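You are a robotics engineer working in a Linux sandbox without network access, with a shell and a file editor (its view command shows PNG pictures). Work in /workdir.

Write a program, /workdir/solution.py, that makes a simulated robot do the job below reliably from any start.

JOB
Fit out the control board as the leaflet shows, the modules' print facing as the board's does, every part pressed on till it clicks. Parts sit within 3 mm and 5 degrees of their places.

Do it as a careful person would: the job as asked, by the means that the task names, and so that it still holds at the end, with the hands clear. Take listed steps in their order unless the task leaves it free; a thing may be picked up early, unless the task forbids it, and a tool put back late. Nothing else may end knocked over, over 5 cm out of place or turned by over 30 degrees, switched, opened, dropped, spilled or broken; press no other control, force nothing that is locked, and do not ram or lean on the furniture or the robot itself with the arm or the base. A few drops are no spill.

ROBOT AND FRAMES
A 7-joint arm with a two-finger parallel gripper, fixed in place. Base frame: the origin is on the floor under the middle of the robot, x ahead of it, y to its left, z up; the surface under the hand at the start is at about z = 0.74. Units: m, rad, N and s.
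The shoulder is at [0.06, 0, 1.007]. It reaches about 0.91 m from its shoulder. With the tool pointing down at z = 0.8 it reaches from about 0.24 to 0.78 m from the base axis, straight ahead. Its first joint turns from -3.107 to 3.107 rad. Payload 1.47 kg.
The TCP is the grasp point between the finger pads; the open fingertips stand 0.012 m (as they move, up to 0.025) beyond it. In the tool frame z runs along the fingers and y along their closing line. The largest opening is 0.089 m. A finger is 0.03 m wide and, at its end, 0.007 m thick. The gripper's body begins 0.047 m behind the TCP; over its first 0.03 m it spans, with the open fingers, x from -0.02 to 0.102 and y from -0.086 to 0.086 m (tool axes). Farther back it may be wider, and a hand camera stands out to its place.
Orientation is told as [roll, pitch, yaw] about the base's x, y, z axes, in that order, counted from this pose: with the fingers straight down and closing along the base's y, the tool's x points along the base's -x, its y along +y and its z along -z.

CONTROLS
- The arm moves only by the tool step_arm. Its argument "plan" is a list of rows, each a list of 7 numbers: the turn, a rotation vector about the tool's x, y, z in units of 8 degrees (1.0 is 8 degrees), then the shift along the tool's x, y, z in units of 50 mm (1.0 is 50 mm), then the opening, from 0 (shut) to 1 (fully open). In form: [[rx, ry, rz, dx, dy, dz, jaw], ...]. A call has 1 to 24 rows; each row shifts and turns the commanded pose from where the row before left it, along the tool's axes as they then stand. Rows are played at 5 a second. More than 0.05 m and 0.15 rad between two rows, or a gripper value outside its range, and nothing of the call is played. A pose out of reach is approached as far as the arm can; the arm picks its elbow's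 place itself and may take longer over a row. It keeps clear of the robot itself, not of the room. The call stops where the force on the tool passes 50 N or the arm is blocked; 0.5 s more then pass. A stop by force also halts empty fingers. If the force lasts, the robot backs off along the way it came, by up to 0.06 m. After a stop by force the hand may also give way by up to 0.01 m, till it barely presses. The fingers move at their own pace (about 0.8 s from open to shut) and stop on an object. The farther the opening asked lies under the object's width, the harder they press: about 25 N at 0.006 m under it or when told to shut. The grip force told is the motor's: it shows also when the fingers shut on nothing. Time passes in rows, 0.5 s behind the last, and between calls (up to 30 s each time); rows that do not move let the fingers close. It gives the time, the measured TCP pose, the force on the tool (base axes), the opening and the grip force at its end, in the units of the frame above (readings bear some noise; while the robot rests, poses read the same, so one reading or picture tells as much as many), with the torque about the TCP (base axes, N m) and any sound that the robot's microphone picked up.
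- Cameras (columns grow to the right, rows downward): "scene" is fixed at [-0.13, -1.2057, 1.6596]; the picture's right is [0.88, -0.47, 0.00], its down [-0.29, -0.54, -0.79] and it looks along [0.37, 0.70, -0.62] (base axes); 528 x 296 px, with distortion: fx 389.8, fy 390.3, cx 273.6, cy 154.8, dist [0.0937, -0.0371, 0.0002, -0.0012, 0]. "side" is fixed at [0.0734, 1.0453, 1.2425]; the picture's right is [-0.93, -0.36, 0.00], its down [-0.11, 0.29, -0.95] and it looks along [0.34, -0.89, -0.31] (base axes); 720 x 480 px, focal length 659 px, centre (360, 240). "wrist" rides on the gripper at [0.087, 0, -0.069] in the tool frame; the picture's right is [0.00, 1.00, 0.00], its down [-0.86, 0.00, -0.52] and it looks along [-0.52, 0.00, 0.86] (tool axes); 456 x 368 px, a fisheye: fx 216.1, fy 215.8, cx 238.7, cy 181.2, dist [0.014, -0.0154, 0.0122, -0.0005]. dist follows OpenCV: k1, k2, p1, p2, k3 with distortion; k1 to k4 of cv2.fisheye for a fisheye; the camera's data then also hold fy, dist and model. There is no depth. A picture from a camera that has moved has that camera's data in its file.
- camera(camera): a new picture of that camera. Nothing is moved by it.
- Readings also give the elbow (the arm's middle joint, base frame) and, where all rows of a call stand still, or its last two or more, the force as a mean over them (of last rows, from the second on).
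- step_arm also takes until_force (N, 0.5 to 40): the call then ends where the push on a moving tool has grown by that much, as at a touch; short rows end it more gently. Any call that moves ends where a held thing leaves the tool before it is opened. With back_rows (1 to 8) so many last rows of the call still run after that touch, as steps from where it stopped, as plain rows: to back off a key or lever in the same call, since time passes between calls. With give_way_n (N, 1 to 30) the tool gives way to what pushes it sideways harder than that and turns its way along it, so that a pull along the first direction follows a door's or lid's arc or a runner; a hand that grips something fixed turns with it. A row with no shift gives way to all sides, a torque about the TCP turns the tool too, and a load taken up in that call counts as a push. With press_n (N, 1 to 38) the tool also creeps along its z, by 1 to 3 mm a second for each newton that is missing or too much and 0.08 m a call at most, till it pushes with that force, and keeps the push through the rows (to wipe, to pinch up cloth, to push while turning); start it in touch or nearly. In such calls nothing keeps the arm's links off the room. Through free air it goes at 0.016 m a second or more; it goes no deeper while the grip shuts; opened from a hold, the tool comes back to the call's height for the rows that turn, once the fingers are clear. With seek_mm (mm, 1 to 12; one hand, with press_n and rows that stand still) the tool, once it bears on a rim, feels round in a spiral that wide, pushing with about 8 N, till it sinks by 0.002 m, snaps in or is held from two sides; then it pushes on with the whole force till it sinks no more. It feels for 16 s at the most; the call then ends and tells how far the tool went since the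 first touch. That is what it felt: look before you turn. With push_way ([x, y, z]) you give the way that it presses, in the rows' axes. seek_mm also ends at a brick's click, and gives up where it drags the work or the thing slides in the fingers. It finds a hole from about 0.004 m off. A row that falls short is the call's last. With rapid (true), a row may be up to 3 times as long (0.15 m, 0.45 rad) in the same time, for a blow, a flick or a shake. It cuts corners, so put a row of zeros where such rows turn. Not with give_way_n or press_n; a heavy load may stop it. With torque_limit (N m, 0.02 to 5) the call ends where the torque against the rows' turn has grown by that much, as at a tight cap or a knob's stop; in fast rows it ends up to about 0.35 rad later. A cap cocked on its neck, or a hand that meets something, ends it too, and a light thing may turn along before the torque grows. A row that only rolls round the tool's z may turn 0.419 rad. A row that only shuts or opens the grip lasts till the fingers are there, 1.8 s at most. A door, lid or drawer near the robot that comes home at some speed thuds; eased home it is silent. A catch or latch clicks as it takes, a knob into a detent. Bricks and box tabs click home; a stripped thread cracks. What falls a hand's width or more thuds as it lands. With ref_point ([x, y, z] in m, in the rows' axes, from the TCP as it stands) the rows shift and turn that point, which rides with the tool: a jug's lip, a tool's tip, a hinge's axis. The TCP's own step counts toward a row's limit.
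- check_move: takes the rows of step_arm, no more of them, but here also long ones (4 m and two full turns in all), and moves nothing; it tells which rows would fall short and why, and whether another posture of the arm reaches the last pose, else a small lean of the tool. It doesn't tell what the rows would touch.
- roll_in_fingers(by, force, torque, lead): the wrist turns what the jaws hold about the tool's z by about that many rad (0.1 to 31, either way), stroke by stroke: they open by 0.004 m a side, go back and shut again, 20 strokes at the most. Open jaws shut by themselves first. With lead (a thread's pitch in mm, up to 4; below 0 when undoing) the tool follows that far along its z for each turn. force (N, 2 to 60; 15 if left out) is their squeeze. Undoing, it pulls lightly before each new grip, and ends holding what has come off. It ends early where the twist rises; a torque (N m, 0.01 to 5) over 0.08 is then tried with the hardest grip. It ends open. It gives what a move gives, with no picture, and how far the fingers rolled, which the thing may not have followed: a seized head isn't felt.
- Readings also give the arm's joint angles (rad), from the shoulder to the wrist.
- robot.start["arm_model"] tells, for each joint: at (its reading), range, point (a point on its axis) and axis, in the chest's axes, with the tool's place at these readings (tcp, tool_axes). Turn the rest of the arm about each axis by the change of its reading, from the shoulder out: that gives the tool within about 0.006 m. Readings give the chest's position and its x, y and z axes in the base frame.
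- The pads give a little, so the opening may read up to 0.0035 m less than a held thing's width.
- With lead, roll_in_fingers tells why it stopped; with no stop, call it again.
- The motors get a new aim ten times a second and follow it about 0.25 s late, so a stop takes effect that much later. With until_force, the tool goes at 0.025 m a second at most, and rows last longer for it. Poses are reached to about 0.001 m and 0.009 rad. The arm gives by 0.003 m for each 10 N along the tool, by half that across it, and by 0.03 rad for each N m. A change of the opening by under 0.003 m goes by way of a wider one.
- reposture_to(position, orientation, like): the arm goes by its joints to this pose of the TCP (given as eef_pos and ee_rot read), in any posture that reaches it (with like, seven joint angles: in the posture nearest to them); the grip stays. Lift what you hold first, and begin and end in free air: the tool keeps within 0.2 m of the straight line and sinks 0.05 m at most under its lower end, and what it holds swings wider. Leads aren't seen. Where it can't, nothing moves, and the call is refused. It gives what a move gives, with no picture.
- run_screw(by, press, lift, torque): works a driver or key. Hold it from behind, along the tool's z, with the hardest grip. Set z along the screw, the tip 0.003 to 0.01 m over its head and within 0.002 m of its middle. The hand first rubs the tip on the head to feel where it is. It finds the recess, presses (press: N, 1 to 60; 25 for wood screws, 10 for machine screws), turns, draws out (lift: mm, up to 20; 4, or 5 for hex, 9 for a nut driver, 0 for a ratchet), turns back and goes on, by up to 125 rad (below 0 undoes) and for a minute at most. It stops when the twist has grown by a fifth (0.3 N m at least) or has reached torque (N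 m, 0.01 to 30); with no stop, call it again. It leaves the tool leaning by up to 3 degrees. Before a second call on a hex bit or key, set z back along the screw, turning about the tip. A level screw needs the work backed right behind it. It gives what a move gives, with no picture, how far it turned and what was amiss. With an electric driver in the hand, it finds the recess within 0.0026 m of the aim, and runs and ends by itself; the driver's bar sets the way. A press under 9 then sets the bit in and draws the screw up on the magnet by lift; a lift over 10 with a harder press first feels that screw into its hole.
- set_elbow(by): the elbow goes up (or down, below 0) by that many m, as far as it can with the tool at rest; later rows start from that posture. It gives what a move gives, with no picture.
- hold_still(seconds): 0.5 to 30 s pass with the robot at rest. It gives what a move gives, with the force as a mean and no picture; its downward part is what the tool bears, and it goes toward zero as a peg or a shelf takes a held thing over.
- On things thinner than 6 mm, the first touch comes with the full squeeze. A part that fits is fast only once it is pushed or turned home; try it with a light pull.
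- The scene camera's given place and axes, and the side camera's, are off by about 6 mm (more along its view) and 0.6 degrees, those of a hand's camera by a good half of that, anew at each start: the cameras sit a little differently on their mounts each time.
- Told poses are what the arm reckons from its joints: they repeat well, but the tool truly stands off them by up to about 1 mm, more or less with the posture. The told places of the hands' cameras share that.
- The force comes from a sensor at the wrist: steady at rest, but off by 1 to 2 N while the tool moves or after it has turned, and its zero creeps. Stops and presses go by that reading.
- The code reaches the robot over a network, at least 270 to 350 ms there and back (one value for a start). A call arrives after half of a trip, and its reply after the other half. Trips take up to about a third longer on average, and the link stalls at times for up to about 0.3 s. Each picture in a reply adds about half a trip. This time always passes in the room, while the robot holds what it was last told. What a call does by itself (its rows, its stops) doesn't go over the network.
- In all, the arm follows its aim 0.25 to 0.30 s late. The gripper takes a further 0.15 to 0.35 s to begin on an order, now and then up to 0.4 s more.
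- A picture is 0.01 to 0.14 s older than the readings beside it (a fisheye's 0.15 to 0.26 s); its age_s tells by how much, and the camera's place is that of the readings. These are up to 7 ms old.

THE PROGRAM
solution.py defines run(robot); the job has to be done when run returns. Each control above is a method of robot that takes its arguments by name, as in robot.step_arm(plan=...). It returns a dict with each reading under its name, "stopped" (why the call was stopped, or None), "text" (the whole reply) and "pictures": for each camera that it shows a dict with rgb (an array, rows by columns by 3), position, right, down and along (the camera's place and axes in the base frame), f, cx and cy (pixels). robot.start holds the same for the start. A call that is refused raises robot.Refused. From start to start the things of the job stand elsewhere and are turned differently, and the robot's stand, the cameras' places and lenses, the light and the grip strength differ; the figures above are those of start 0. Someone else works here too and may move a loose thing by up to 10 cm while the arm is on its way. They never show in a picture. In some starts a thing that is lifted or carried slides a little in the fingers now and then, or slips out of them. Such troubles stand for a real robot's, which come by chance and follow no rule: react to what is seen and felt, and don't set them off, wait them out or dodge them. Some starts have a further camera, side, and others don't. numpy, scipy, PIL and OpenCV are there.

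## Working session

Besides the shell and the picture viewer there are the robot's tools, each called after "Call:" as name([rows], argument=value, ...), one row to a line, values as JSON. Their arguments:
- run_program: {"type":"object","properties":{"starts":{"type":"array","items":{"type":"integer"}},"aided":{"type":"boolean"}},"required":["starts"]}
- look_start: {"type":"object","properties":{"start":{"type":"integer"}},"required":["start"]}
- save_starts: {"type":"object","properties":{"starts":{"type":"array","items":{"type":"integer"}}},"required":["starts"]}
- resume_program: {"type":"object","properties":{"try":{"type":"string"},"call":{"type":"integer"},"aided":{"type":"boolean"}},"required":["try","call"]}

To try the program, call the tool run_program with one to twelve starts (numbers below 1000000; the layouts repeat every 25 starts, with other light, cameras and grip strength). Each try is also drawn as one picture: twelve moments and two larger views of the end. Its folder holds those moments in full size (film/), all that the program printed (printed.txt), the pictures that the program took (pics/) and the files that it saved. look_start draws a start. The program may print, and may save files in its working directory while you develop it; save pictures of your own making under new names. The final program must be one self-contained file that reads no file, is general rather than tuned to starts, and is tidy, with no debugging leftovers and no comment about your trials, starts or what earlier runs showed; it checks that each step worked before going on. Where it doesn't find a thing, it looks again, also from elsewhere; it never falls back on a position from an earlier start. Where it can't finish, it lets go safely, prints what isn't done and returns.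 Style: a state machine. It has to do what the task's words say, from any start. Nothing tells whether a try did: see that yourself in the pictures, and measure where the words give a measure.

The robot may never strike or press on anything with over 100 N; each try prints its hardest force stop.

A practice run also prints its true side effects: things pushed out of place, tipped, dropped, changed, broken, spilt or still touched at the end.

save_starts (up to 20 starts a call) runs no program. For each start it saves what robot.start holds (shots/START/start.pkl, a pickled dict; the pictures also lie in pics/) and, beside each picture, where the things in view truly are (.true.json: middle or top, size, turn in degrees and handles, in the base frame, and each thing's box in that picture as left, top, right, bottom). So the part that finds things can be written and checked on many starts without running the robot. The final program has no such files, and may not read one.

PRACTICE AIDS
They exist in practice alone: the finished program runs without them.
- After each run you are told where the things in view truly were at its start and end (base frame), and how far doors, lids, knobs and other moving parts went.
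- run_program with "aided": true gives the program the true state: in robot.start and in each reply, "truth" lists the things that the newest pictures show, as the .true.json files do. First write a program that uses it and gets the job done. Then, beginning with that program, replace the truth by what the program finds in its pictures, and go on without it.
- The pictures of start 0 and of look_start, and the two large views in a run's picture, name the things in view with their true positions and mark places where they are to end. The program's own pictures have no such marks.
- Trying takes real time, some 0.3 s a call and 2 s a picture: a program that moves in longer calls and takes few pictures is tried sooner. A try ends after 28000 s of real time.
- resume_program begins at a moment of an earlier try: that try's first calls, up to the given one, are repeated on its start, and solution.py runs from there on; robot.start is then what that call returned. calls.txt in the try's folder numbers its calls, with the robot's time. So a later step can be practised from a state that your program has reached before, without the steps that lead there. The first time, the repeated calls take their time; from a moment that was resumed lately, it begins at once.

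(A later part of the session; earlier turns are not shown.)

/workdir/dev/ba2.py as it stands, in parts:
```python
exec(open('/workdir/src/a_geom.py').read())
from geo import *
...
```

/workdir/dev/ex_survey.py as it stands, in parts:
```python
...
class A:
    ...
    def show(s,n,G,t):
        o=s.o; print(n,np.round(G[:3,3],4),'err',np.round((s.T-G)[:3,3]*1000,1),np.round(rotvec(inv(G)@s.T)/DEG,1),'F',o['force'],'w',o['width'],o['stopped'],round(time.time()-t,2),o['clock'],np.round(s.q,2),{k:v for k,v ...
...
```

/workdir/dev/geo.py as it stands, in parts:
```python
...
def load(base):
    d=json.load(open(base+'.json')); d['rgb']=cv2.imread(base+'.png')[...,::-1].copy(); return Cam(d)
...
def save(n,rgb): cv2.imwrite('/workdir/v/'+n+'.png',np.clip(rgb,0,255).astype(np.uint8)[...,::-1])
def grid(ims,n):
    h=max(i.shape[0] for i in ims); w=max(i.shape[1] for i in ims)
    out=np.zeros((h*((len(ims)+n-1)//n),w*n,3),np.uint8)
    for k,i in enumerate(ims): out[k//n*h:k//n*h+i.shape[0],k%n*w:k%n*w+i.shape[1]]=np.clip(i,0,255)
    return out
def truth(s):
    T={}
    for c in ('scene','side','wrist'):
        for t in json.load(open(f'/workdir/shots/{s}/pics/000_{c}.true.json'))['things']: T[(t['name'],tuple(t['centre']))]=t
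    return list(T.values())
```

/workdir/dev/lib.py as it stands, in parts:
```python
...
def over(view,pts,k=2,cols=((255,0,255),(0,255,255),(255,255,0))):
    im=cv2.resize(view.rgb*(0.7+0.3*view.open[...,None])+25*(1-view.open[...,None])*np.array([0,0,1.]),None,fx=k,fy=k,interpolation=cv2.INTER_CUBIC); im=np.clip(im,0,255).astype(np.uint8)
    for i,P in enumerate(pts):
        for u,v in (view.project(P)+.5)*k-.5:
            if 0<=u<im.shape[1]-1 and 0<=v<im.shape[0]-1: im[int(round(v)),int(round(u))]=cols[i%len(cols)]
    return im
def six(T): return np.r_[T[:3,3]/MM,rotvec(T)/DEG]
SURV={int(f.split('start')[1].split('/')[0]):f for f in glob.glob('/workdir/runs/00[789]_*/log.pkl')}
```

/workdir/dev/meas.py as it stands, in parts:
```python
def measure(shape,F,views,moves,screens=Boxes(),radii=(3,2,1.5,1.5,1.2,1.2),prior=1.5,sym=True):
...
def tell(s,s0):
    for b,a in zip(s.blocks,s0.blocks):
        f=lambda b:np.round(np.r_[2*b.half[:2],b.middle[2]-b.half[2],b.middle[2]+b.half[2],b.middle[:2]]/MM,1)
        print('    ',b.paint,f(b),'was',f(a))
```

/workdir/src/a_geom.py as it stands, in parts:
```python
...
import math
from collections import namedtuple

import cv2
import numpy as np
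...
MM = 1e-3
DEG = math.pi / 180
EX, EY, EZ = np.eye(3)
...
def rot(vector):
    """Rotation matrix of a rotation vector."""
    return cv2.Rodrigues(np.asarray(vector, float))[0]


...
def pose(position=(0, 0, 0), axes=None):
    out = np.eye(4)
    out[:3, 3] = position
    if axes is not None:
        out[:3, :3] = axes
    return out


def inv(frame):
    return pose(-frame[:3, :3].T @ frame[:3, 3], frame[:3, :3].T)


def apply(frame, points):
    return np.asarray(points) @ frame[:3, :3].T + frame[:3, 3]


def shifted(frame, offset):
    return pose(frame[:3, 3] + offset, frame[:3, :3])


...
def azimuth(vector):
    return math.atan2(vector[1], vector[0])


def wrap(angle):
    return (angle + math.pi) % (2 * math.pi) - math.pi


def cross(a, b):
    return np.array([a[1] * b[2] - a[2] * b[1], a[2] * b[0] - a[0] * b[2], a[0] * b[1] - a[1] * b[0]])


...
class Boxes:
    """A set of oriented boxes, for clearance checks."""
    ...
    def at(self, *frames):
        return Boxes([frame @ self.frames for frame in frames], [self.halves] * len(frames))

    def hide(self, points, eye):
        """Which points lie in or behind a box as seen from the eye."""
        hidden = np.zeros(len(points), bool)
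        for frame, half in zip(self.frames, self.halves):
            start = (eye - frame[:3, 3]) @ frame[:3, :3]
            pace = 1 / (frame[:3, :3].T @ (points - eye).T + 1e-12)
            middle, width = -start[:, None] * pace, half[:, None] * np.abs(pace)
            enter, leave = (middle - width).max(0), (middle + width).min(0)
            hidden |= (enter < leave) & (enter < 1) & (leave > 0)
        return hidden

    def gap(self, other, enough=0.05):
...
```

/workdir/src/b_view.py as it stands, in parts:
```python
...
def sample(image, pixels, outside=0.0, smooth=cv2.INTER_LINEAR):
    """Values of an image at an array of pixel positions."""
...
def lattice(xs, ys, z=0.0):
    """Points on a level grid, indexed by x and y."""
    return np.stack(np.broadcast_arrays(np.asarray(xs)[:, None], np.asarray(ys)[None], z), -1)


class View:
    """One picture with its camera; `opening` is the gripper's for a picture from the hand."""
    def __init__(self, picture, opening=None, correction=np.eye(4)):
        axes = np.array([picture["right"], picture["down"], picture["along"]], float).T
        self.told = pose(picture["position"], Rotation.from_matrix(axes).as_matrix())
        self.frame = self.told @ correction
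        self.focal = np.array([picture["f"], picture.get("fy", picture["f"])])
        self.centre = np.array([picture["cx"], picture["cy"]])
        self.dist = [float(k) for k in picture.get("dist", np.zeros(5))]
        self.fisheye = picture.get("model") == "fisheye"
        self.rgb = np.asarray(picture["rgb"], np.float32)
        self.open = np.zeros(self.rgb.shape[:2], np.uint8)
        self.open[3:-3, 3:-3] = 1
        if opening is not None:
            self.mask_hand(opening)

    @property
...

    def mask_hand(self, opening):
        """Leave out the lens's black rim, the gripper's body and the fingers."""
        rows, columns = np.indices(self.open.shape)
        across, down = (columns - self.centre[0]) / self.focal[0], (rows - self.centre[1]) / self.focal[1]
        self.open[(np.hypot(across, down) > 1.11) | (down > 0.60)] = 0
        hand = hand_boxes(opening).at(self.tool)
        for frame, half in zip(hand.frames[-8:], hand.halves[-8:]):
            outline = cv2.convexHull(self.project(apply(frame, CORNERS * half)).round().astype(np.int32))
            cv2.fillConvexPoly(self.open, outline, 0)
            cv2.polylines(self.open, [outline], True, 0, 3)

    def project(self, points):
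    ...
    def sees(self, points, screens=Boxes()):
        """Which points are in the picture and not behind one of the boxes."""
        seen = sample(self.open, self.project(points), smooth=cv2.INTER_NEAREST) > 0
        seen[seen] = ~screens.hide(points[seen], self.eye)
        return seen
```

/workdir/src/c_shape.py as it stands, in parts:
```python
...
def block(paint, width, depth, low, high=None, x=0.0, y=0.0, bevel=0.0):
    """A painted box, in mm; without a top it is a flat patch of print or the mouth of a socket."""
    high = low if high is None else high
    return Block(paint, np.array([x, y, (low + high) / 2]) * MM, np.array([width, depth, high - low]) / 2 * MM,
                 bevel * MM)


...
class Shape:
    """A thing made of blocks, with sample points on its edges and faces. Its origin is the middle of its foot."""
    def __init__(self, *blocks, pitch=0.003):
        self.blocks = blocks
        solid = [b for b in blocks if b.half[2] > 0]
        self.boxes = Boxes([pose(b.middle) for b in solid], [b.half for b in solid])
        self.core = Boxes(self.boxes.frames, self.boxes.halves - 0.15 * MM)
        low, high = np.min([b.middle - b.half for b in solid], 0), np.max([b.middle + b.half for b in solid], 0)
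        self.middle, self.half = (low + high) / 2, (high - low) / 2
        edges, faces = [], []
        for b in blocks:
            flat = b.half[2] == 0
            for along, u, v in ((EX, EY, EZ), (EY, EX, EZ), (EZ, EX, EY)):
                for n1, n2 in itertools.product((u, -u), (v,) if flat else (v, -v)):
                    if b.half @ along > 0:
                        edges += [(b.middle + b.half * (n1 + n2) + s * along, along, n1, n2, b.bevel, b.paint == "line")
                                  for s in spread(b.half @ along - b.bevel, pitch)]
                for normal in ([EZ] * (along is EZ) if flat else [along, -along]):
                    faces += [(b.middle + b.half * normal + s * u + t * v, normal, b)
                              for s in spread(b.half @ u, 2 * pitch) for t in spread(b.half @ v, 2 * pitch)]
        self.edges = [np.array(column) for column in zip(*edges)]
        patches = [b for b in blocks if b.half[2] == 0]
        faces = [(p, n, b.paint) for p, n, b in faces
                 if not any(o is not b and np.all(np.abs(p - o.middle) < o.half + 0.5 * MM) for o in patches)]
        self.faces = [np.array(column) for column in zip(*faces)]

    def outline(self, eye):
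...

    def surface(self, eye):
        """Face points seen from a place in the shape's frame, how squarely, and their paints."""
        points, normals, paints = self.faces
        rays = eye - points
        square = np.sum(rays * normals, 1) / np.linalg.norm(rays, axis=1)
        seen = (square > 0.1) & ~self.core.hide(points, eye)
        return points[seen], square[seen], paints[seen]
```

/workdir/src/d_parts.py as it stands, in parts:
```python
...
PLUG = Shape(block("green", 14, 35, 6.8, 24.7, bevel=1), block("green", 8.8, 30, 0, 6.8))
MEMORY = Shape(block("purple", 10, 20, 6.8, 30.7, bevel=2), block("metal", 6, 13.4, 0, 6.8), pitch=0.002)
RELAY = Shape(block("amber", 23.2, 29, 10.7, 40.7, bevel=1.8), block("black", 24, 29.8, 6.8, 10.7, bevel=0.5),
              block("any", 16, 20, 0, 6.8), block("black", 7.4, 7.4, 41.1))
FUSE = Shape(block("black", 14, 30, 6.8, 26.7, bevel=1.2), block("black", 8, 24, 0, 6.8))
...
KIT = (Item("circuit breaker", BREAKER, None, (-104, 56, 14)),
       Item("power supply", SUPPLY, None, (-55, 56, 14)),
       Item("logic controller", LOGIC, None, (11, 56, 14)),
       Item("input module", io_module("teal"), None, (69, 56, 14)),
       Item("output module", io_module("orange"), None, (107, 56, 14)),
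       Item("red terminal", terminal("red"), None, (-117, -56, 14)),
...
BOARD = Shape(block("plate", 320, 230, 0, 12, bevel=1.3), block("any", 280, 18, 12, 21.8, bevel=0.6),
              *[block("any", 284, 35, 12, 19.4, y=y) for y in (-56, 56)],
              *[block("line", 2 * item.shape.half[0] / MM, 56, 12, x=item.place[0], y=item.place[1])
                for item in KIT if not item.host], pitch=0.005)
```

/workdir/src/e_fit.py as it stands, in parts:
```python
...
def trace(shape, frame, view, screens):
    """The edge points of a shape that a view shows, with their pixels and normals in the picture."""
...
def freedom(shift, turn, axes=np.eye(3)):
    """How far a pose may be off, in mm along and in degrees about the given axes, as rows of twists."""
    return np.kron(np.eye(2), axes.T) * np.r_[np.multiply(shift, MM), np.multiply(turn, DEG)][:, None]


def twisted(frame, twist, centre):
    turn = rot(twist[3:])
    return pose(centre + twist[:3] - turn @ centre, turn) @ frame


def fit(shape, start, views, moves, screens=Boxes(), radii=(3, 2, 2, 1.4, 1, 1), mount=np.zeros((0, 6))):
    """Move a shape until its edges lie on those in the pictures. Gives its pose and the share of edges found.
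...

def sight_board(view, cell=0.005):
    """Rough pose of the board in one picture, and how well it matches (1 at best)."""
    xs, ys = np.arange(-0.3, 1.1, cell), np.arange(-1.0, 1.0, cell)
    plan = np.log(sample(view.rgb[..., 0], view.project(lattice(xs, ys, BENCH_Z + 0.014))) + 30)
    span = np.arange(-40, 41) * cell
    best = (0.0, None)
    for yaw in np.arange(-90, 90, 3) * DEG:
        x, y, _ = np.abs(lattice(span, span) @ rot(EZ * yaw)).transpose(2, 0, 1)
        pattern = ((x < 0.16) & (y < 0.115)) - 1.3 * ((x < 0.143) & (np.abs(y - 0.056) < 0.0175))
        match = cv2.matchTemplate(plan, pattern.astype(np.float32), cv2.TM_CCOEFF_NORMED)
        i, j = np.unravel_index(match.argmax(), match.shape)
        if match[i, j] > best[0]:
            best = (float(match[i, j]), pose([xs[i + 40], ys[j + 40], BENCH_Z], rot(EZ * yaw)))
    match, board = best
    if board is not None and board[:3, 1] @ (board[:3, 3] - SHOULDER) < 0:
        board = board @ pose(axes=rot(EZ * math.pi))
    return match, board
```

View /workdir/v/a.png

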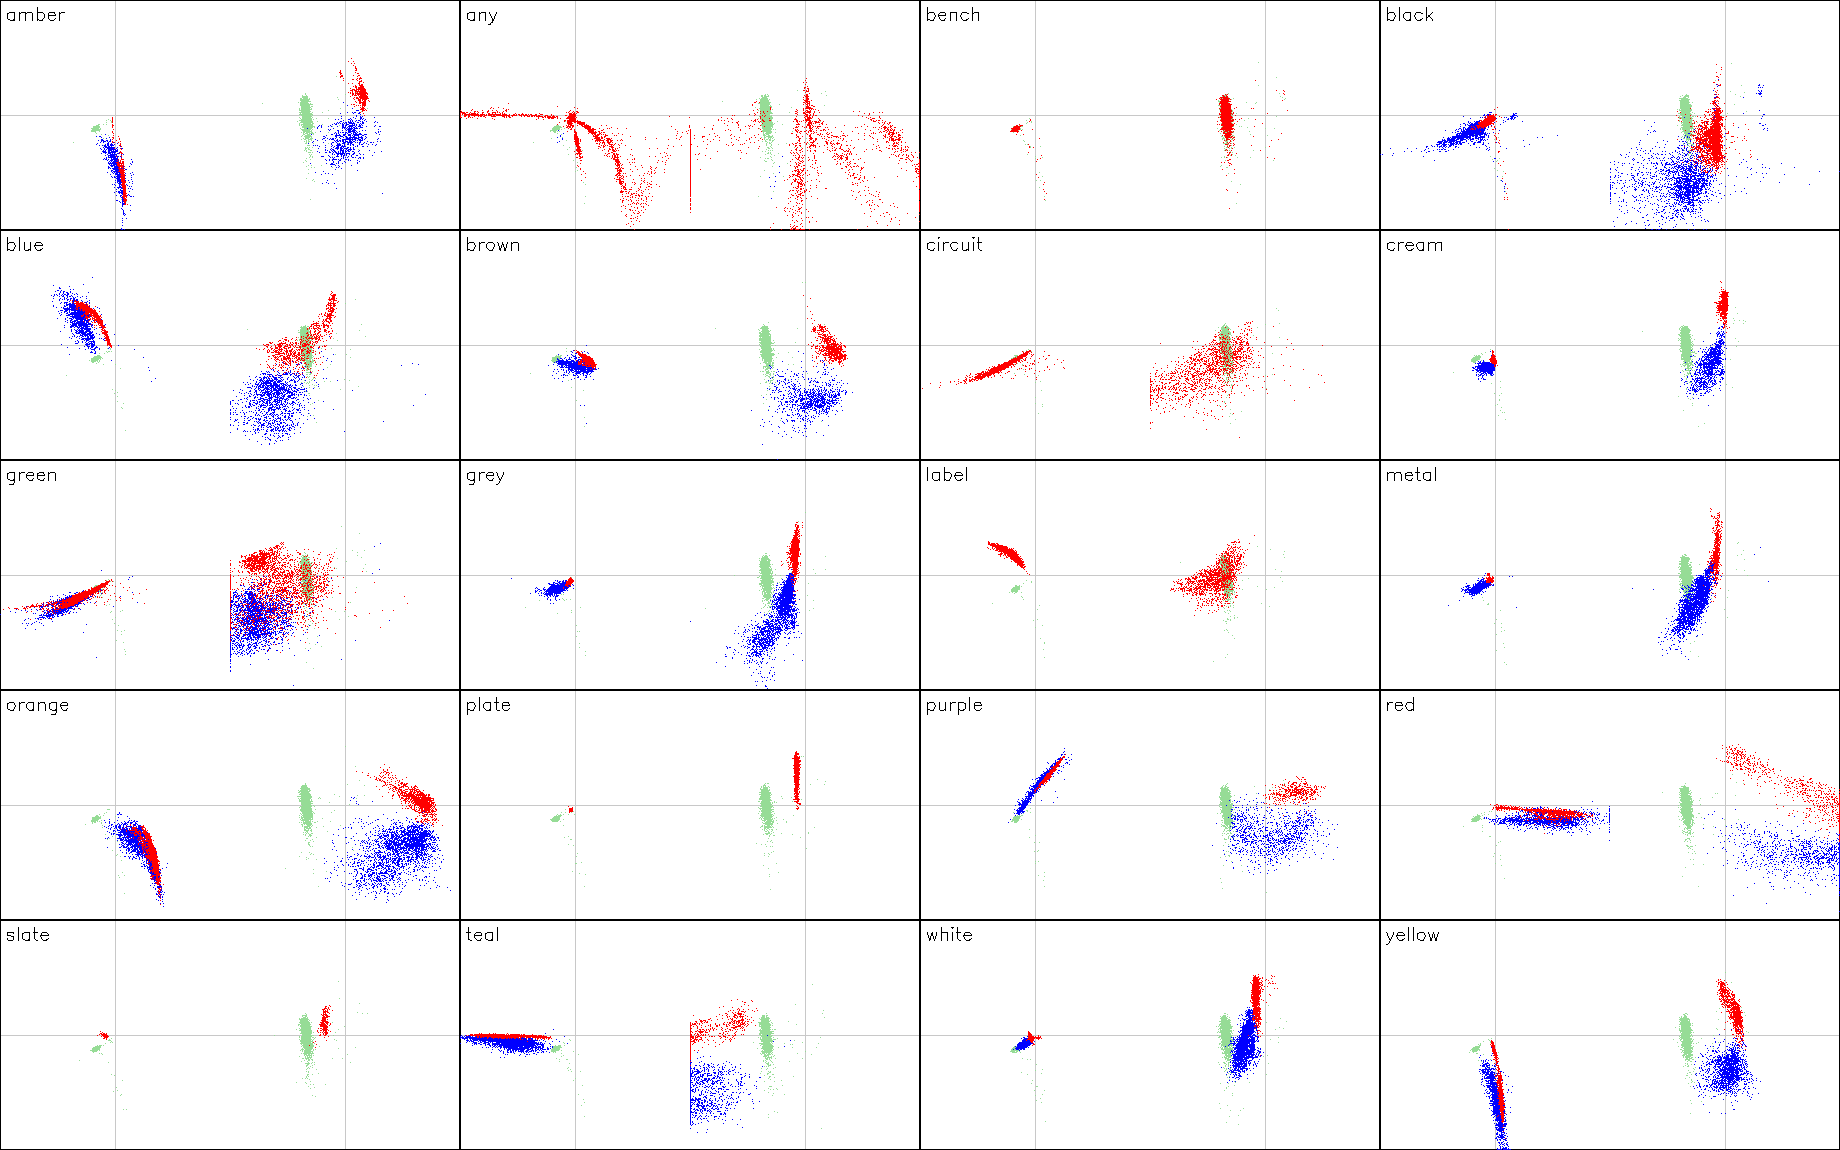

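```bash
cd /workdir && python3 - <<'E'
s=open('/workdir/src/b_view.py').read()
s=s.replace('''        if opening is not None:
            self.mask_hand(opening)
''','''        self.hues = None
        if opening is not None:
            self.mask_hand(opening)
''')
s=s.replace('''    def mask_hand(self''','''    @cached_property
    def grain(self):
        """At each pixel the doubled direction across an edge; its length nears 1 on a clear edge."""
        tone = cv2.GaussianBlur(np.log(self.rgb + 25), (0, 0), 0.7)
        dx, dy = (cv2.Sobel(tone, cv2.CV_32F, *order, scale=1 / 8) for order in ((1, 0), (0, 1)))
        xx, yy, xy = (dx * dx).mean(2), (dy * dy).mean(2), (dx * dy).mean(2)
        nearby = cv2.GaussianBlur(xx + yy, (0, 0), 1.5)
        return np.dstack([xx - yy, 2 * xy]) / (0.8 * (xx + yy) + 0.3 * nearby + 0.03 ** 2)[..., None]

    def mask_hand(self''')
s+='''

PAINTS = {"plate": (193, 205, 190), "paper": (180, 183, 162), "pink": (215, 150, 150), "white": (200, 213, 205),
          "grey": (152, 163, 147), "metal": (145, 155, 144), "black": (56, 63, 57), "label": (48, 84, 128),
          "slate": (105, 128, 130), "teal": (34, 138, 135), "orange": (205, 112, 38), "red": (180, 54, 45),
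          "blue": (48, 82, 152), "yellow": (205, 188, 58), "amber": (225, 198, 60), "brown": (113, 89, 66),
          "cream": (228, 230, 180), "green": (80, 175, 106), "circuit": (24, 68, 40), "purple": (124, 94, 163)}


class Palette:
    """Tells how well the colour of a pixel suits a paint, under the light that the board's plate shows."""

    STEP = np.array([0.04, 0.04, 0.12])
    LOW = np.array([-1.8, -1.8, 2.4])
    SIZE = (86, 72, 30)

    def __init__(self, plate, bench):
        self.gain = PAINTS["plate"] / plate
        self.bench = bench * self.gain
        self.chance = np.random.default_rng(0).normal(size=(5, 20000, 3))
        level, shade = self.chance[:2, :, :1]
        self.ground = self.density(self.bench * np.exp(0.2 * level - 0.45 * np.maximum(shade - 0.6, 0)), 0.008)
        self.tables = {}

    def cells(self, rgb):
        tone = np.log(np.maximum(rgb, 0) + 12)
        place = np.stack([tone[..., 0] - tone[..., 1], tone[..., 2] - tone[..., 1], tone.mean(-1)], -1)
        return np.ravel_multi_index(np.moveaxis(((place - self.LOW) / self.STEP).astype(int), -1, 0), self.SIZE, "clip")

    def density(self, colours, cast):
        colours = np.minimum(colours * (1 + cast * self.chance[3]) + 1.2 * self.chance[4], 255 * self.gain)
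        counts = np.bincount(self.cells(colours), minlength=math.prod(self.SIZE)) / len(colours)
        return ndimage.gaussian_filter(counts.reshape(self.SIZE), 0.4 + 20 * cast).ravel()

    def table(self, paint, lit):
        """Faces that look up are lit and may glare; the others are dim and take on the bench's colour."""
        if (paint, lit) not in self.tables:
            level, gloss, bounce = self.chance[:3, :, :1]
            if paint == "bench":
                likely, other = self.ground, 2e-4
            elif lit:
                colours = (PAINTS[paint] * np.exp(0.17 * level - 0.04)) ** 2.2 + (30 * np.exp(gloss)) ** 2.2
                likely, other = self.density(colours ** (1 / 2.2), 0.02), self.ground + 6e-5
            else:
                tint = (self.bench / self.bench[1]) ** np.clip(0.45 - 0.25 * level + 0.25 * bounce, 0, 1.5)
                colours = PAINTS[paint] * np.exp(0.38 * level - 0.88) * tint + 3 * gloss - 1
                likely, other = self.density(colours, 0.035), self.ground + 3e-5
            self.tables[paint, lit] = (likely / (likely + other)).astype(np.float32)
        return self.tables[paint, lit]

    def suits(self, view, pixels, paint, lit=True):
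        """From 0 to 1 for each pixel."""
        if view.hues is None:
            view.hues = self.cells(cv2.GaussianBlur(view.rgb, (0, 0), 0.7) * self.gain).astype(np.float32)
        return self.table(paint, lit)[sample(view.hues, pixels, smooth=cv2.INTER_NEAREST).astype(int)]
'''
open('/workdir/src/b_view.py','w').write(s)
s=open('/workdir/src/a_geom.py').read()
s=s.replace("from collections import namedtuple\n","from collections import namedtuple\nfrom functools import cached_property\n")
s=s.replace('''        hidden = np.zeros(len(points), bool)
        for frame, half in zip(self.frames, self.halves):
            start = (eye - frame[:3, 3]) @ frame[:3, :3]
            pace = 1 / (frame[:3, :3].T @ (points - eye).T + 1e-12)
            middle, width = -start[:, None] * pace, half[:, None] * np.abs(pace)
            enter, leave = (middle - width).max(0), (middle + width).min(0)
            hidden |= (enter < leave) & (enter < 1) & (leave > 0)
        return hidden
''','''        back = self.frames[:, :3, :3].transpose(0, 2, 1)
        pace = 1 / (back @ (points - eye).T + 1e-12)
        middle, width = back @ (self.frames[:, :3, 3:] - eye[:, None]) * pace, self.halves[..., None] * np.abs(pace)
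        enter, leave = (middle - width).max(1), (middle + width).min(1)
        return ((enter < leave) & (enter < 1) & (leave > 0)).any(0)

    def near(self, point, distance):
        local = np.abs(np.einsum("bi,bij->bj", point - self.frames[:, :3, 3], self.frames[:, :3, :3]))
        keep = np.linalg.norm(np.maximum(local - self.halves, 0), axis=1) < distance
        return Boxes(self.frames[keep], self.halves[keep])

    def grown(self, by):
        return Boxes(self.frames, self.halves + by)
''')
open('/workdir/src/a_geom.py','w').write(s)
s=open('/workdir/src/c_shape.py').read()
s=s.replace("self.core = Boxes(self.boxes.frames, self.boxes.halves - 0.15 * MM)","self.core, self.hull = self.boxes.grown(-0.15 * MM), self.boxes.grown(0.7 * pitch)")
s=s.replace("        self.blocks = blocks\n","        self.blocks, self.body = blocks, blocks[0]\n")
s=s.replace('''        faces = [(p, n, b.paint) for p, n, b in faces
                 if not any(o is not b and np.all(np.abs(p - o.middle) < o.half + 0.5 * MM) for o in patches)]
        self.faces = [np.array(column) for column in zip(*faces)]
''','''        faces = [(p, n, b.paint) for p, n, b in faces if b.paint in PAINTS
                 and not any(o is not b and np.all(np.abs(p - o.middle) < o.half + 1.1 * MM) for o in patches)]
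        self.faces = [np.array(column) for column in zip(*faces)]
        self.halo = (self.edges[0] + 1.3 * pitch * (self.edges[2] + self.edges[3]))[::2]
''')
s=s[:s.index("    def surface(self")]+'''    def surface(self, eye):
        """Face points seen from a place in the shape's frame, their normals, paints, and how squarely they show."""
        points, normals, paints = self.faces
        square = np.sum((eye - points) * normals, 1) / np.linalg.norm(eye - points, axis=1)
        seen = square > 0.15
        seen[seen] = ~self.core.hide(points[seen], eye)
        return points[seen], normals[seen], paints[seen], square[seen]

    def surround(self, eye):
        """Points that show just outside the shape."""
        return self.halo[~self.hull.hide(eye + 3 * (self.halo - eye), eye)]
'''
open('/workdir/src/c_shape.py','w').write(s)
s=open('/workdir/src/d_parts.py').read()
s+='''STRIP = Shape(block("pink", 280, 50, 0, 12), pitch=0.006)
LEAFLET = Shape(block("paper", 420, 2, 0, 300), pitch=0.015)
LEAFLET_LEAN = 28 * DEG
'''
open('/workdir/src/d_parts.py','w').write(s)
s=open('/workdir/src/e_fit.py').read()
s=s.replace('''def sight_board(''','''def rate(shape, frame, views, palette, screens=Boxes(), offsets=np.zeros((1, 3))):
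    """How well edges and colours in the pictures suit the shape, at each offset from a pose (1 at best)."""
    sums, counts = np.zeros((3, len(offsets))), np.full((3, 1), 5.0)
    for view in views:
        eye = apply(inv(frame), view.eye)
        points, _, normals, printed = trace(shape, frame, view, screens)
        doubled = np.c_[normals[:, 0] ** 2 - normals[:, 1] ** 2, 2 * normals[:, 0] * normals[:, 1]][~printed]
        sums[0] += np.einsum("opk,pk->o", sample(view.grain, view.project(points[~printed] + offsets[:, None])), doubled)
        counts[0] += len(doubled)
        points, normals, paints, square = shape.surface(eye)
        points, lit = apply(frame, points), normals @ frame[2, :3] > 0.4
        square = square * view.sees(points, screens)
        pixels = view.project(points + offsets[:, None])
        for paint, up in set(zip(paints, lit)):
            pick = (paints == paint) & (lit == up)
            sums[1] += palette.suits(view, pixels[:, pick], paint, up) @ square[pick]
        counts[1] += square.sum()
        points = apply(frame, shape.surround(eye))
        pixels = view.project(points[view.sees(points, screens)] + offsets[:, None])
        sums[2] += palette.suits(view, pixels, shape.body.paint).sum(1)
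        sums[2] += 0.5 * palette.suits(view, pixels, shape.body.paint, False).sum(1)
        counts[2] += pixels.shape[1]
    edges, inside, outside = sums / counts
    return np.sqrt(np.maximum(edges + 0.1, 0.01) * np.maximum(inside - 0.4 * outside, 0.01))


def search(shape, frames, views, palette, screens, offsets, keep=1):
    """The best few of some poses, each moved to its best offset."""
    scores = np.array([rate(shape, frame, views, palette, screens, offsets) for frame in frames])
    return [shifted(frames[k], offsets[scores[k].argmax()]) for k in np.argsort(-scores.max(1))[:keep]]


def disc(radius, step):
    """Level offsets within a radius."""
    span = np.arange(-(radius // step), radius // step + 1) * step
    offsets = lattice(span, span).reshape(-1, 3)
    return offsets[np.linalg.norm(offsets, axis=1) <= radius]


def sight_board(''')
open('/workdir/src/e_fit.py','w').write(s)
E
cat >> dev/lib.py <<'E'
def survey(st):
    B,C,Fs=pickle.load(open('/workdir/dev/cal.pkl','rb'))[st]
    V=[View(e['pic'],e['width'],C) for e in pickle.load(open(SURV[st],'rb'))]
    P=apply(B,lattice(np.arange(-.14,.14,.005),[-.108,-.02,.02],.012).reshape(-1,3))
    Q=lattice(np.arange(-.3,.3,.008),np.arange(-.15,.15,.008)).reshape(-1,3); Q=apply(B,Q[(abs(Q[:,0])>.175)|(abs(Q[:,1])>.13)])
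    w,b=[np.median(np.concatenate([sample(v.rgb,v.project(X[v.sees(X)])) for v in V]),0) for X in (P,Q)]
    return V,B,Fs,Palette(w,b)
E
cat > dev/t_leaf.py <<'E'
exec(open('/workdir/dev/lib.py').read()); exec(open('meas.py').read())
ims=[]
for st in map(int,sys.argv[1:]):
    V,B,Fs,pal=survey(st); t=time.time()
    fr=[B@pose([0,.25,0],rot(EZ*y*DEG)@rot(-EX*LEAFLET_LEAN)) for y in range(-24,25,4)]
    vs=sorted(V,key=lambda v:np.linalg.norm(v.eye-fr[0][:3,3]))[:6]
    F0=search(LEAFLET,fr,vs,pal,Boxes(),disc(.2,.015))[0]
    F,q=fit(LEAFLET,F0,V,freedom([20,20,5],[3,0,5],B[:3,:3]),radii=(10,8,6,4,3,2,2))
    print(st,'leaf',six(inv(B)@F0)[:3],six(inv(B)@F)[:3],Rotation.from_matrix((inv(B)@F)[:3,:3]).as_euler('xyz',degrees=True),q,rate(LEAFLET,F,V,pal),time.time()-t)
    s2,F2,q=measure(LEAFLET,F,V,freedom([20,20,0],[3,0,5],B[:3,:3]),radii=(4,3,2),prior=10) if 0 else (LEAFLET,F,q)
    fr=[B@pose([-.33,.1,0],rot(EZ*y*DEG)) for y in range(-30,31,5)]
    vs=sorted(V,key=lambda v:np.linalg.norm(v.eye-fr[0][:3,3]))[:3]
    G=search(STRIP,fr,vs,pal,Boxes(),disc(.15,.01))[0]
    G,q=fit(STRIP,G,V,freedom([20,20,0],[0,0,5]),radii=(8,6,4,3,2,2))
    print('  strip',six(inv(B)@G),q,rate(STRIP,G,V,pal))
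    s3,G,q=measure(STRIP,G,V,freedom([20,20,0],[0,0,5]),radii=(8,6,4,3,2),prior=10); tell(s3,STRIP)
    ims+=[over(v,[trace(Shape(*LEAFLET.blocks,pitch=.004),F,v,Boxes())[0],trace(s3,G,v,Boxes())[0]],1) for v in (V[2],V[4],V[-4],V[-3])]
save('a',grid(ims,4))
E
cd dev && export OMP_NUM_THREADS=1 && time python3 t_leaf.py 0 1 13 9
```

```text
0 leaf [-30. 250.  -0.] [-30.27 250.27   5.22] [-29.82  -0.03  -1.8 ] 0.8130762379748139 [0.86] 0.8777282238006592
  strip [-333.47  115.      0.01   -0.     -0.      0.18] 0.6558551987357785 [0.89]
     pink [279.3  50.   13.6  14.2   0.    0. ] was [280.  50.   0.  12.   0.   0.]
1 leaf [-53.05 239.47  -0.03] [-51.85 233.91   5.57] [-29.73   0.01   0.72] 0.880706742870752 [0.88] 0.9822156429290771
  strip [-316.82  114.87    0.02   -0.     -0.      0.13] 0.5933530656075519 [0.85]
     pink [264.   49.7  13.8  14.4   0.    0. ] was [280.  50.   0.  12.   0.   0.]
13 leaf [127.29 207.59  -0.09] [138.37 204.53   5.17] [-29.7    0.34  10.66] 0.8157025688243706 [0.89] 0.9719088077545166
  strip [-317.31  114.95   -0.      0.     -0.      0.12] 0.6059076453607966 [0.86]
     pink [270.9  49.9  13.8  14.4   0.    0. ] was [280.  50.   0.  12.   0.   0.]
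9 leaf [ 30.   250.01   0.01] [ 29.87 245.88   5.07] [-29.69  -0.35 -11.38] 0.7972096145551999 [0.91] 0.9383406639099121
  strip [-317.1   114.91    0.01    0.      0.      0.23] 0.5887119989936757 [0.85]
     pink [264.6  50.2  13.5  14.1   0.    0. ] was [280.  50.   0.  12.   0.   0.]
real	0m9.325s
user	0m8.914s
sys	0m0.142s
```

View /workdir/v/a.png

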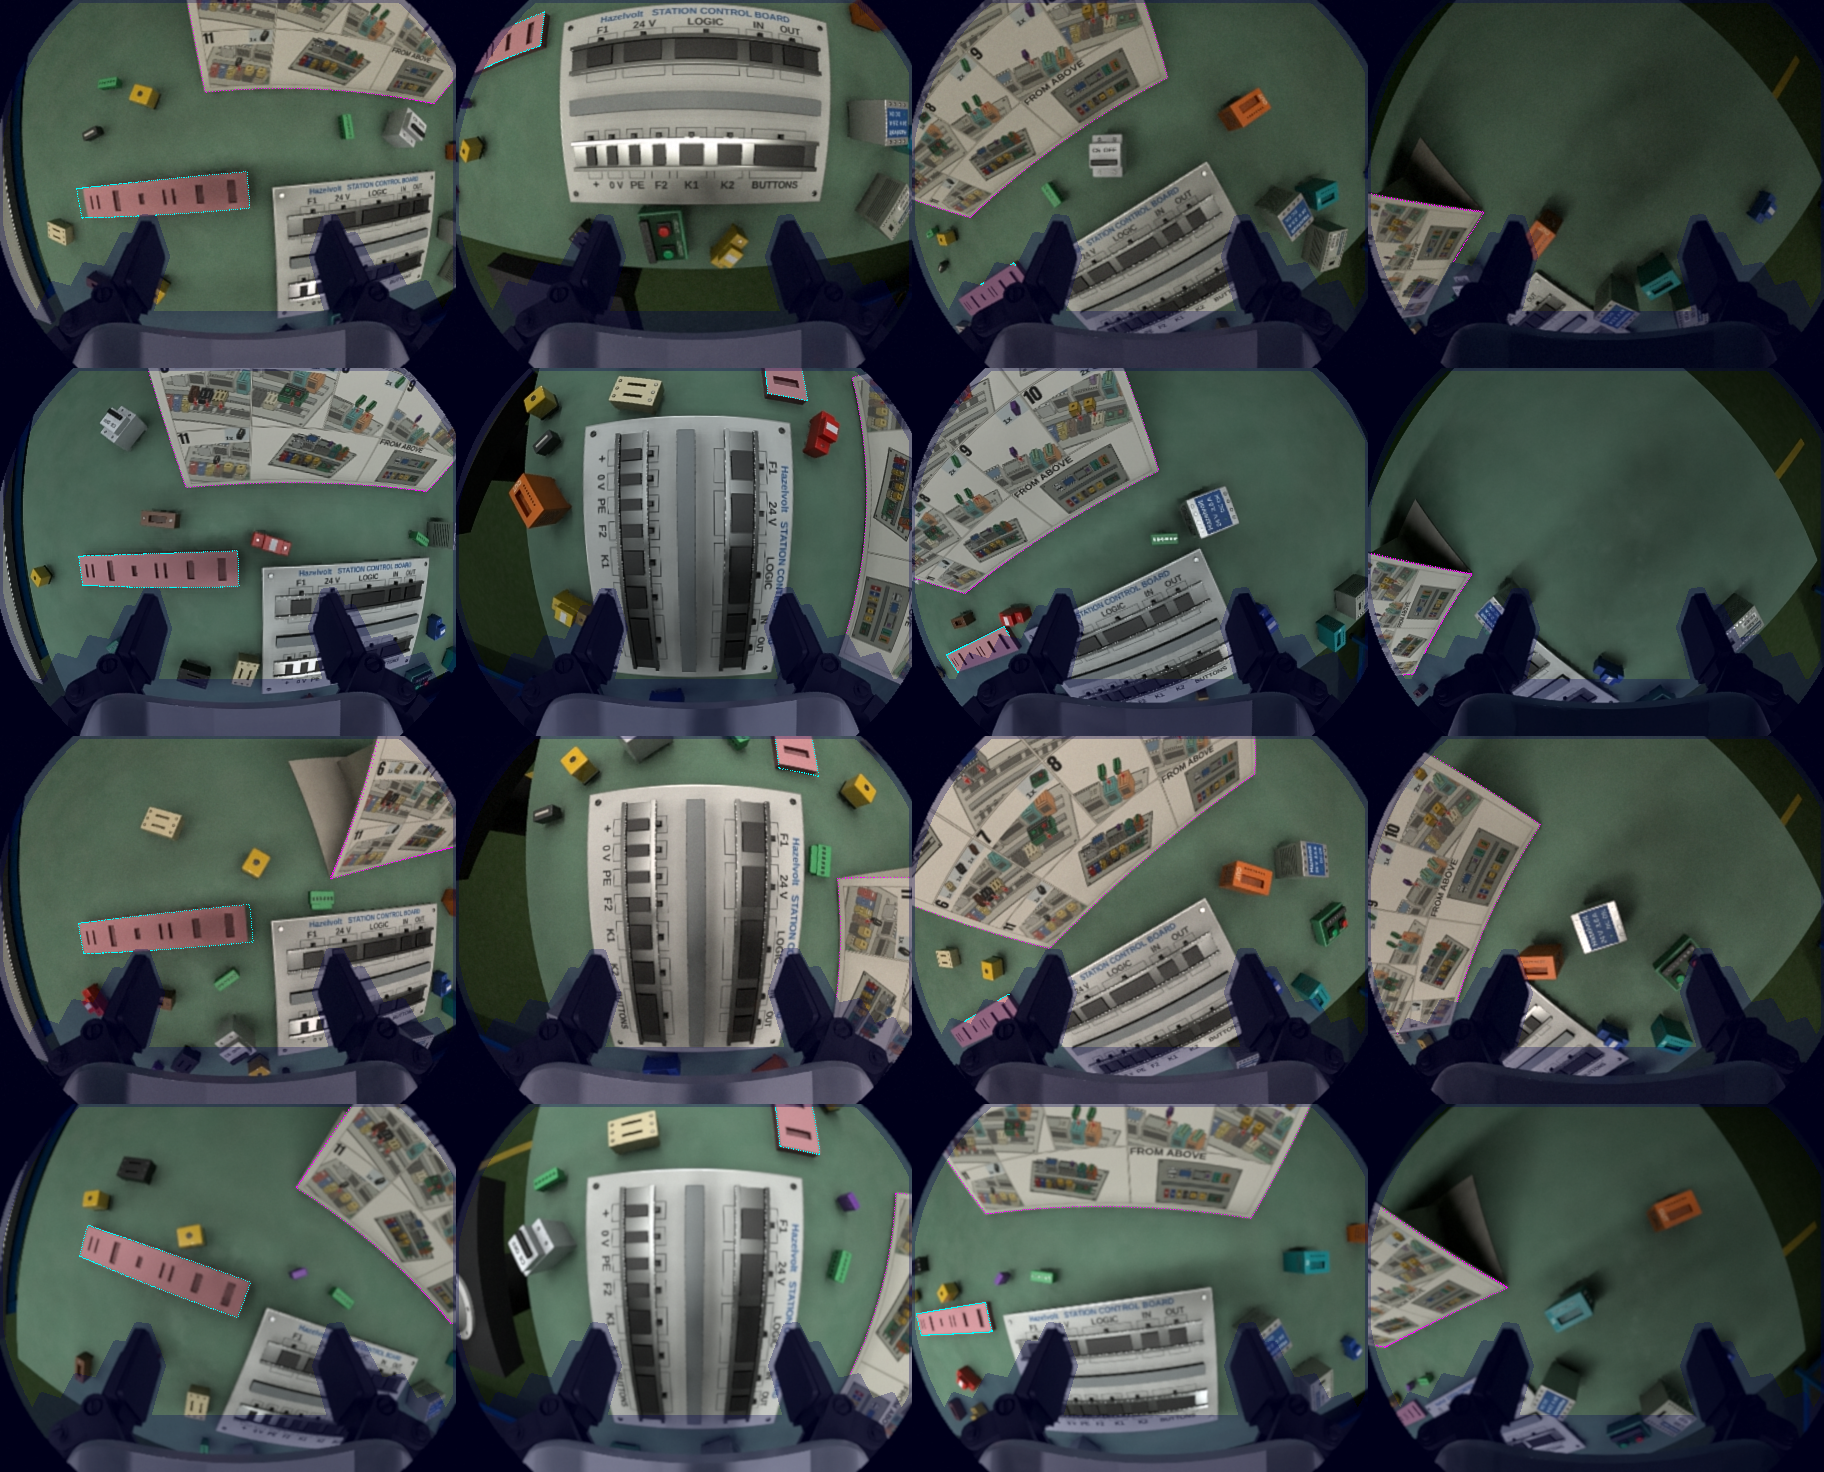

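```bash
cd /workdir && python3 - <<'E'
s=open('/workdir/src/d_parts.py').read()
s=s[:s.index("STRIP = ")]+'''STRIP = Shape(block("pink", 264, 50, 0, 14), pitch=0.006)
LEAFLET = Shape(block("paper", 420, 2, 6, 305), pitch=0.015)
LEAFLET_LEAN = pose(axes=rot(-EX * 30 * DEG))
LEAFLET_STAND = Boxes([pose([0, 0.07, 0.153])], [[0.212, 0.072, 0.155]])
'''
open('/workdir/src/d_parts.py','w').write(s)
s=open('/workdir/src/c_shape.py').read()
s+='''
    def resting(self, up, foot, yaw=0.0):
        """Pose of the shape lying with its axis `up` upward and its middle over a point of a level surface."""
        level = EY if up[1] == 0 else EX
        axes = rot(EZ * yaw) @ np.array([cross(level, up), level, up])
        return pose(foot + EZ * abs(self.half @ up) - axes @ self.middle, axes)
'''
open('/workdir/src/c_shape.py','w').write(s)
E
cat > src/f_find.py <<'E'


# --------------------------------------------------------------------------- finding parts

Sighting = namedtuple("Sighting", "score shape frame")
ON_LEVEL = freedom((5, 5, 0.1), (0.05, 0.05, 10))


def best_views(views, point, screens, count=4):
    return sorted((view for view in views if view.sees(point[None], screens)[0]),
                  key=lambda view: np.linalg.norm(view.eye - point))[:count]


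def likely_spots(shape, up, floor, views, palette, screens, count):
    """Points of a level grid over which all views show the colours of the shape's upper side."""
    tops = (floor + EZ * 1.8 * abs(shape.half @ up)).reshape(-1, 3)
    paints = list(shape.surface(shape.middle + up)[2])
    paints = [paint for paint in set(paints) if paints.count(paint) > 0.15 * len(paints)] or [shape.body.paint]
    total, weight = np.zeros(len(tops)), np.full(len(tops), 0.15)
    for view in views:
        trust = np.minimum(1, (0.3 / np.linalg.norm(tops - view.eye, axis=1)) ** 3)
        seen = trust > 0.1
        seen[seen] = view.sees(tops[seen], screens)
        pixels = view.project(tops[seen])
        total[seen] += trust[seen] * np.max([palette.suits(view, pixels, paint) for paint in paints], 0)
        weight[seen] += trust[seen]
    cell = np.linalg.norm(floor[1, 0] - floor[0, 0])
    heat = ndimage.gaussian_filter((total / weight).reshape(floor.shape[:2]) ** 2, 0.5 * min(shape.half[up == 0]) / cell)
    peaks = (heat == ndimage.maximum_filter(heat, round(0.028 / cell))) & (heat > max(0.06, 0.3 * heat.max()))
    return floor[peaks][np.argsort(-heat[peaks])[:count]]


def examine(shape, up, spot, views, palette, screens):
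    """The best pose of a shape that rests about a spot."""
    reach = np.linalg.norm(shape.half[up == 0])
    screens = screens.near(spot, 0.15)
    views = best_views(views, spot + EZ * 2 * abs(shape.half @ up), screens)
    frames = [shape.resting(up, spot, yaw) for yaw in np.arange(0, 180, 15) * DEG]
    sightings = []
    for frame in search(shape, frames, views[:3], palette, screens, disc(0.004 + 0.3 * reach, 0.003), keep=2):
        for turn in (0, math.pi):
            start = twisted(frame, np.r_[0, 0, 0, EZ * turn], apply(frame, shape.middle))
            start = search(shape, [start], views, palette, screens, disc(0.007, 0.002))[0]
            final, _ = fit(shape, start, views, ON_LEVEL, screens, radii=(2.5, 1.5, 1))
            sightings.append(Sighting(float(rate(shape, final, views, palette, screens)[0]), shape, final))
    return max(sightings, key=lambda sighting: sighting.score)
E
cat > dev/t_find.py <<'E'
exec(open('/workdir/dev/lib.py').read())
def fixtures(V,B,pal):
    fr=[B@pose([0,.25,0],rot(EZ*y*DEG))@LEAFLET_LEAN for y in range(-24,25,4)]
    vs=sorted(V,key=lambda v:np.linalg.norm(v.eye-fr[0][:3,3]))[:6]
    F,q=fit(LEAFLET,search(LEAFLET,fr,vs,pal,Boxes(),disc(.2,.015))[0],V,freedom([20,20,0],[0,0,5]),radii=(10,8,6,4,3,2,2))
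    return F,B@pose([-.317,.115,0])
for st in map(int,sys.argv[1:]):
    V,B,Fs,pal=survey(st); t=time.time(); th=truth(st)
    F,G=fixtures(V,B,pal); scr=BOARD.boxes.at(B)+STRIP.boxes.at(G)+LEAFLET_STAND.at(F)
    floor=apply(B,lattice(np.arange(-.7,.7,.004),np.arange(-.26,.45,.004)))
    cover=scr+Boxes([B],[[.158,.113,.0]])
    S=[]; shapes=list(dict.fromkeys(it.shape for it in KIT)); nm={it.shape:it.name for it in KIT}
    for s in shapes:
        n=sum(it.shape is s for it in KIT)
        for up in ([EZ,EX] if s in (PLUG,MEMORY,RELAY,FUSE) else [EZ]):
            sp=likely_spots(s,up,floor,V,pal,LEAFLET_STAND.at(F),300)
            sp=[p for p in sp if not len(scr.near(p+EZ*.005,.003).frames)][:n+3]
            S+=[(examine(s,up,p,V,pal,scr),k) for k,p in enumerate(sp)]
    print(st,round(time.time()-t,1),len(S))
    out=[]
    for s in shapes:
        row=[]
        for g,k in sorted([x for x in S if x[0].shape is s],key=lambda x:-x[0].score)[:4]:
            c=apply(g.frame,s.middle); d=[np.linalg.norm(c[:2]-t['centre'][:2]) for t in th]; j=int(np.argmin(d))
            if d[j]<.03 and KIT[j].shape is s: tag='OK%.0fmm,%.0fd%s'%(d[j]*1000,wrap(azimuth(g.frame[:3,0])-th[j]['yaw']*DEG)/DEG,'' if (g.frame[2,2]>.9)==(th[j]['tilt']<20) else ' BADUP')
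            else: tag='on%d'%j if d[j]<.04 else '?'
            row.append('%.2f#%d%s %s'%(g.score,k,'L' if g.frame[2,2]<.9 else '',tag))
        print('   %-17s'%nm[s],' | '.join(row))
E
cd dev && export OMP_NUM_THREADS=1 && (python3 t_find.py 0 > /tmp/o1 & python3 t_find.py 23 > /tmp/o2; wait; cat /tmp/o1 /tmp/o2)
```

```text
0 9.5 65
   circuit breaker   0.79#3 OK1mm,-1d | 0.40#0 on2 | 0.22#2 ? | 0.13#1 ?
   power supply      0.78#1 OK1mm,1d | 0.44#0 on2 | 0.37#2 on0 | 0.09#3 ?
   logic controller  0.82#0 OK0mm,0d | 0.35#1 on0 | 0.20#3 ? | 0.20#2 ?
   input module      0.74#0 OK1mm,-0d | 0.19#1 on0
   output module     0.79#0 OK1mm,1d
   red terminal      0.75#0 OK1mm,180d | 0.13#1 on11
   blue terminal     0.70#0 OK2mm,-180d | 0.70#1 OK2mm,-180d
   yellow terminal   0.68#2 OK1mm,-0d | 0.34#0 ? | 0.31#1 ? | 0.28#3 on10
   fuse base         0.82#0 OK1mm,-0d | 0.82#1 OK1mm,180d | 0.28#2 on5
   black relay base  0.83#3 OK1mm,-0d | 0.42#0 on2 | 0.33#1 on0 | 0.32#2 on0
   cream relay base  0.82#1 OK2mm,-179d | 0.82#0 OK2mm,-179d | 0.30#2 ?
   button board      0.37#0 on2 | 0.32#2 ? | 0.29#3 on9 | 0.28#1 on0
   output plug       0.83#0 OK1mm,-180d | 0.74#1 OK1mm,179d | 0.48#3 on11 | 0.45#1L OK4mm,160d BADUP
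   memory module     0.74#0 OK0mm,-2d | 0.22#0L on0 | 0.21#2L on2 | 0.19#1L on1
   relay K2          0.65#0 ? | 0.62#2 OK1mm,179d | 0.45#1 on7 | 0.33#3L on9
   fuse              0.59#3 on9 | 0.56#1L on9 | 0.40#3L on9 | 0.40#2L on0
23 11.9 70
   circuit breaker   0.71#2 OK1mm,1d | 0.47#0 on2 | 0.41#1 ? | 0.19#3 ?
   power supply      0.77#2 OK1mm,-1d | 0.46#0 on2 | 0.42#3 on0 | 0.37#1 ?
   logic controller  0.83#0 OK1mm,-0d | 0.45#1 ? | 0.40#2 on0 | 0.17#3 ?
   input module      0.80#0 OK0mm,-1d | 0.18#1 on0
   output module     0.67#0 OK1mm,-1d | 0.19#1 ? | 0.18#2 on0
   red terminal      0.69#0 OK0mm,0d | 0.18#1 ? | 0.14#2 on0 | 0.12#3 on11
   blue terminal     0.70#0 OK1mm,-180d | 0.12#1 on0
   yellow terminal   0.65#1 OK1mm,-0d | 0.37#3 OK8mm,2d | 0.33#0 ? | 0.26#2 on10
   fuse base         0.78#0 OK1mm,180d | 0.78#1 OK0mm,-0d | 0.25#2 ? | 0.25#3 ?
   black relay base  0.39#0 on2 | 0.38#1 on0 | 0.37#3 ? | 0.36#2 ?
   cream relay base  0.80#0 OK0mm,-180d | 0.46#1 ?
   button board      0.35#0 on2 | 0.32#3 ? | 0.31#1 on0 | 0.25#2 ?
   output plug       0.76#0 OK0mm,0d | 0.69#1 OK0mm,0d | 0.48#0L OK2mm,-46d BADUP | 0.44#1L OK3mm,179d BADUP
   memory module     0.66#0 OK0mm,-179d | 0.23#0L ? | 0.22#1L on0 | 0.21#2L on2
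   relay K2          0.57#0 ? | 0.48#1 on7 | 0.45#3 OK9mm,-3d BADUP | 0.42#4 on7
   fuse              0.69#1 on9 | 0.61#3 on9 | 0.40#3L on9 | 0.38#2L ?
```

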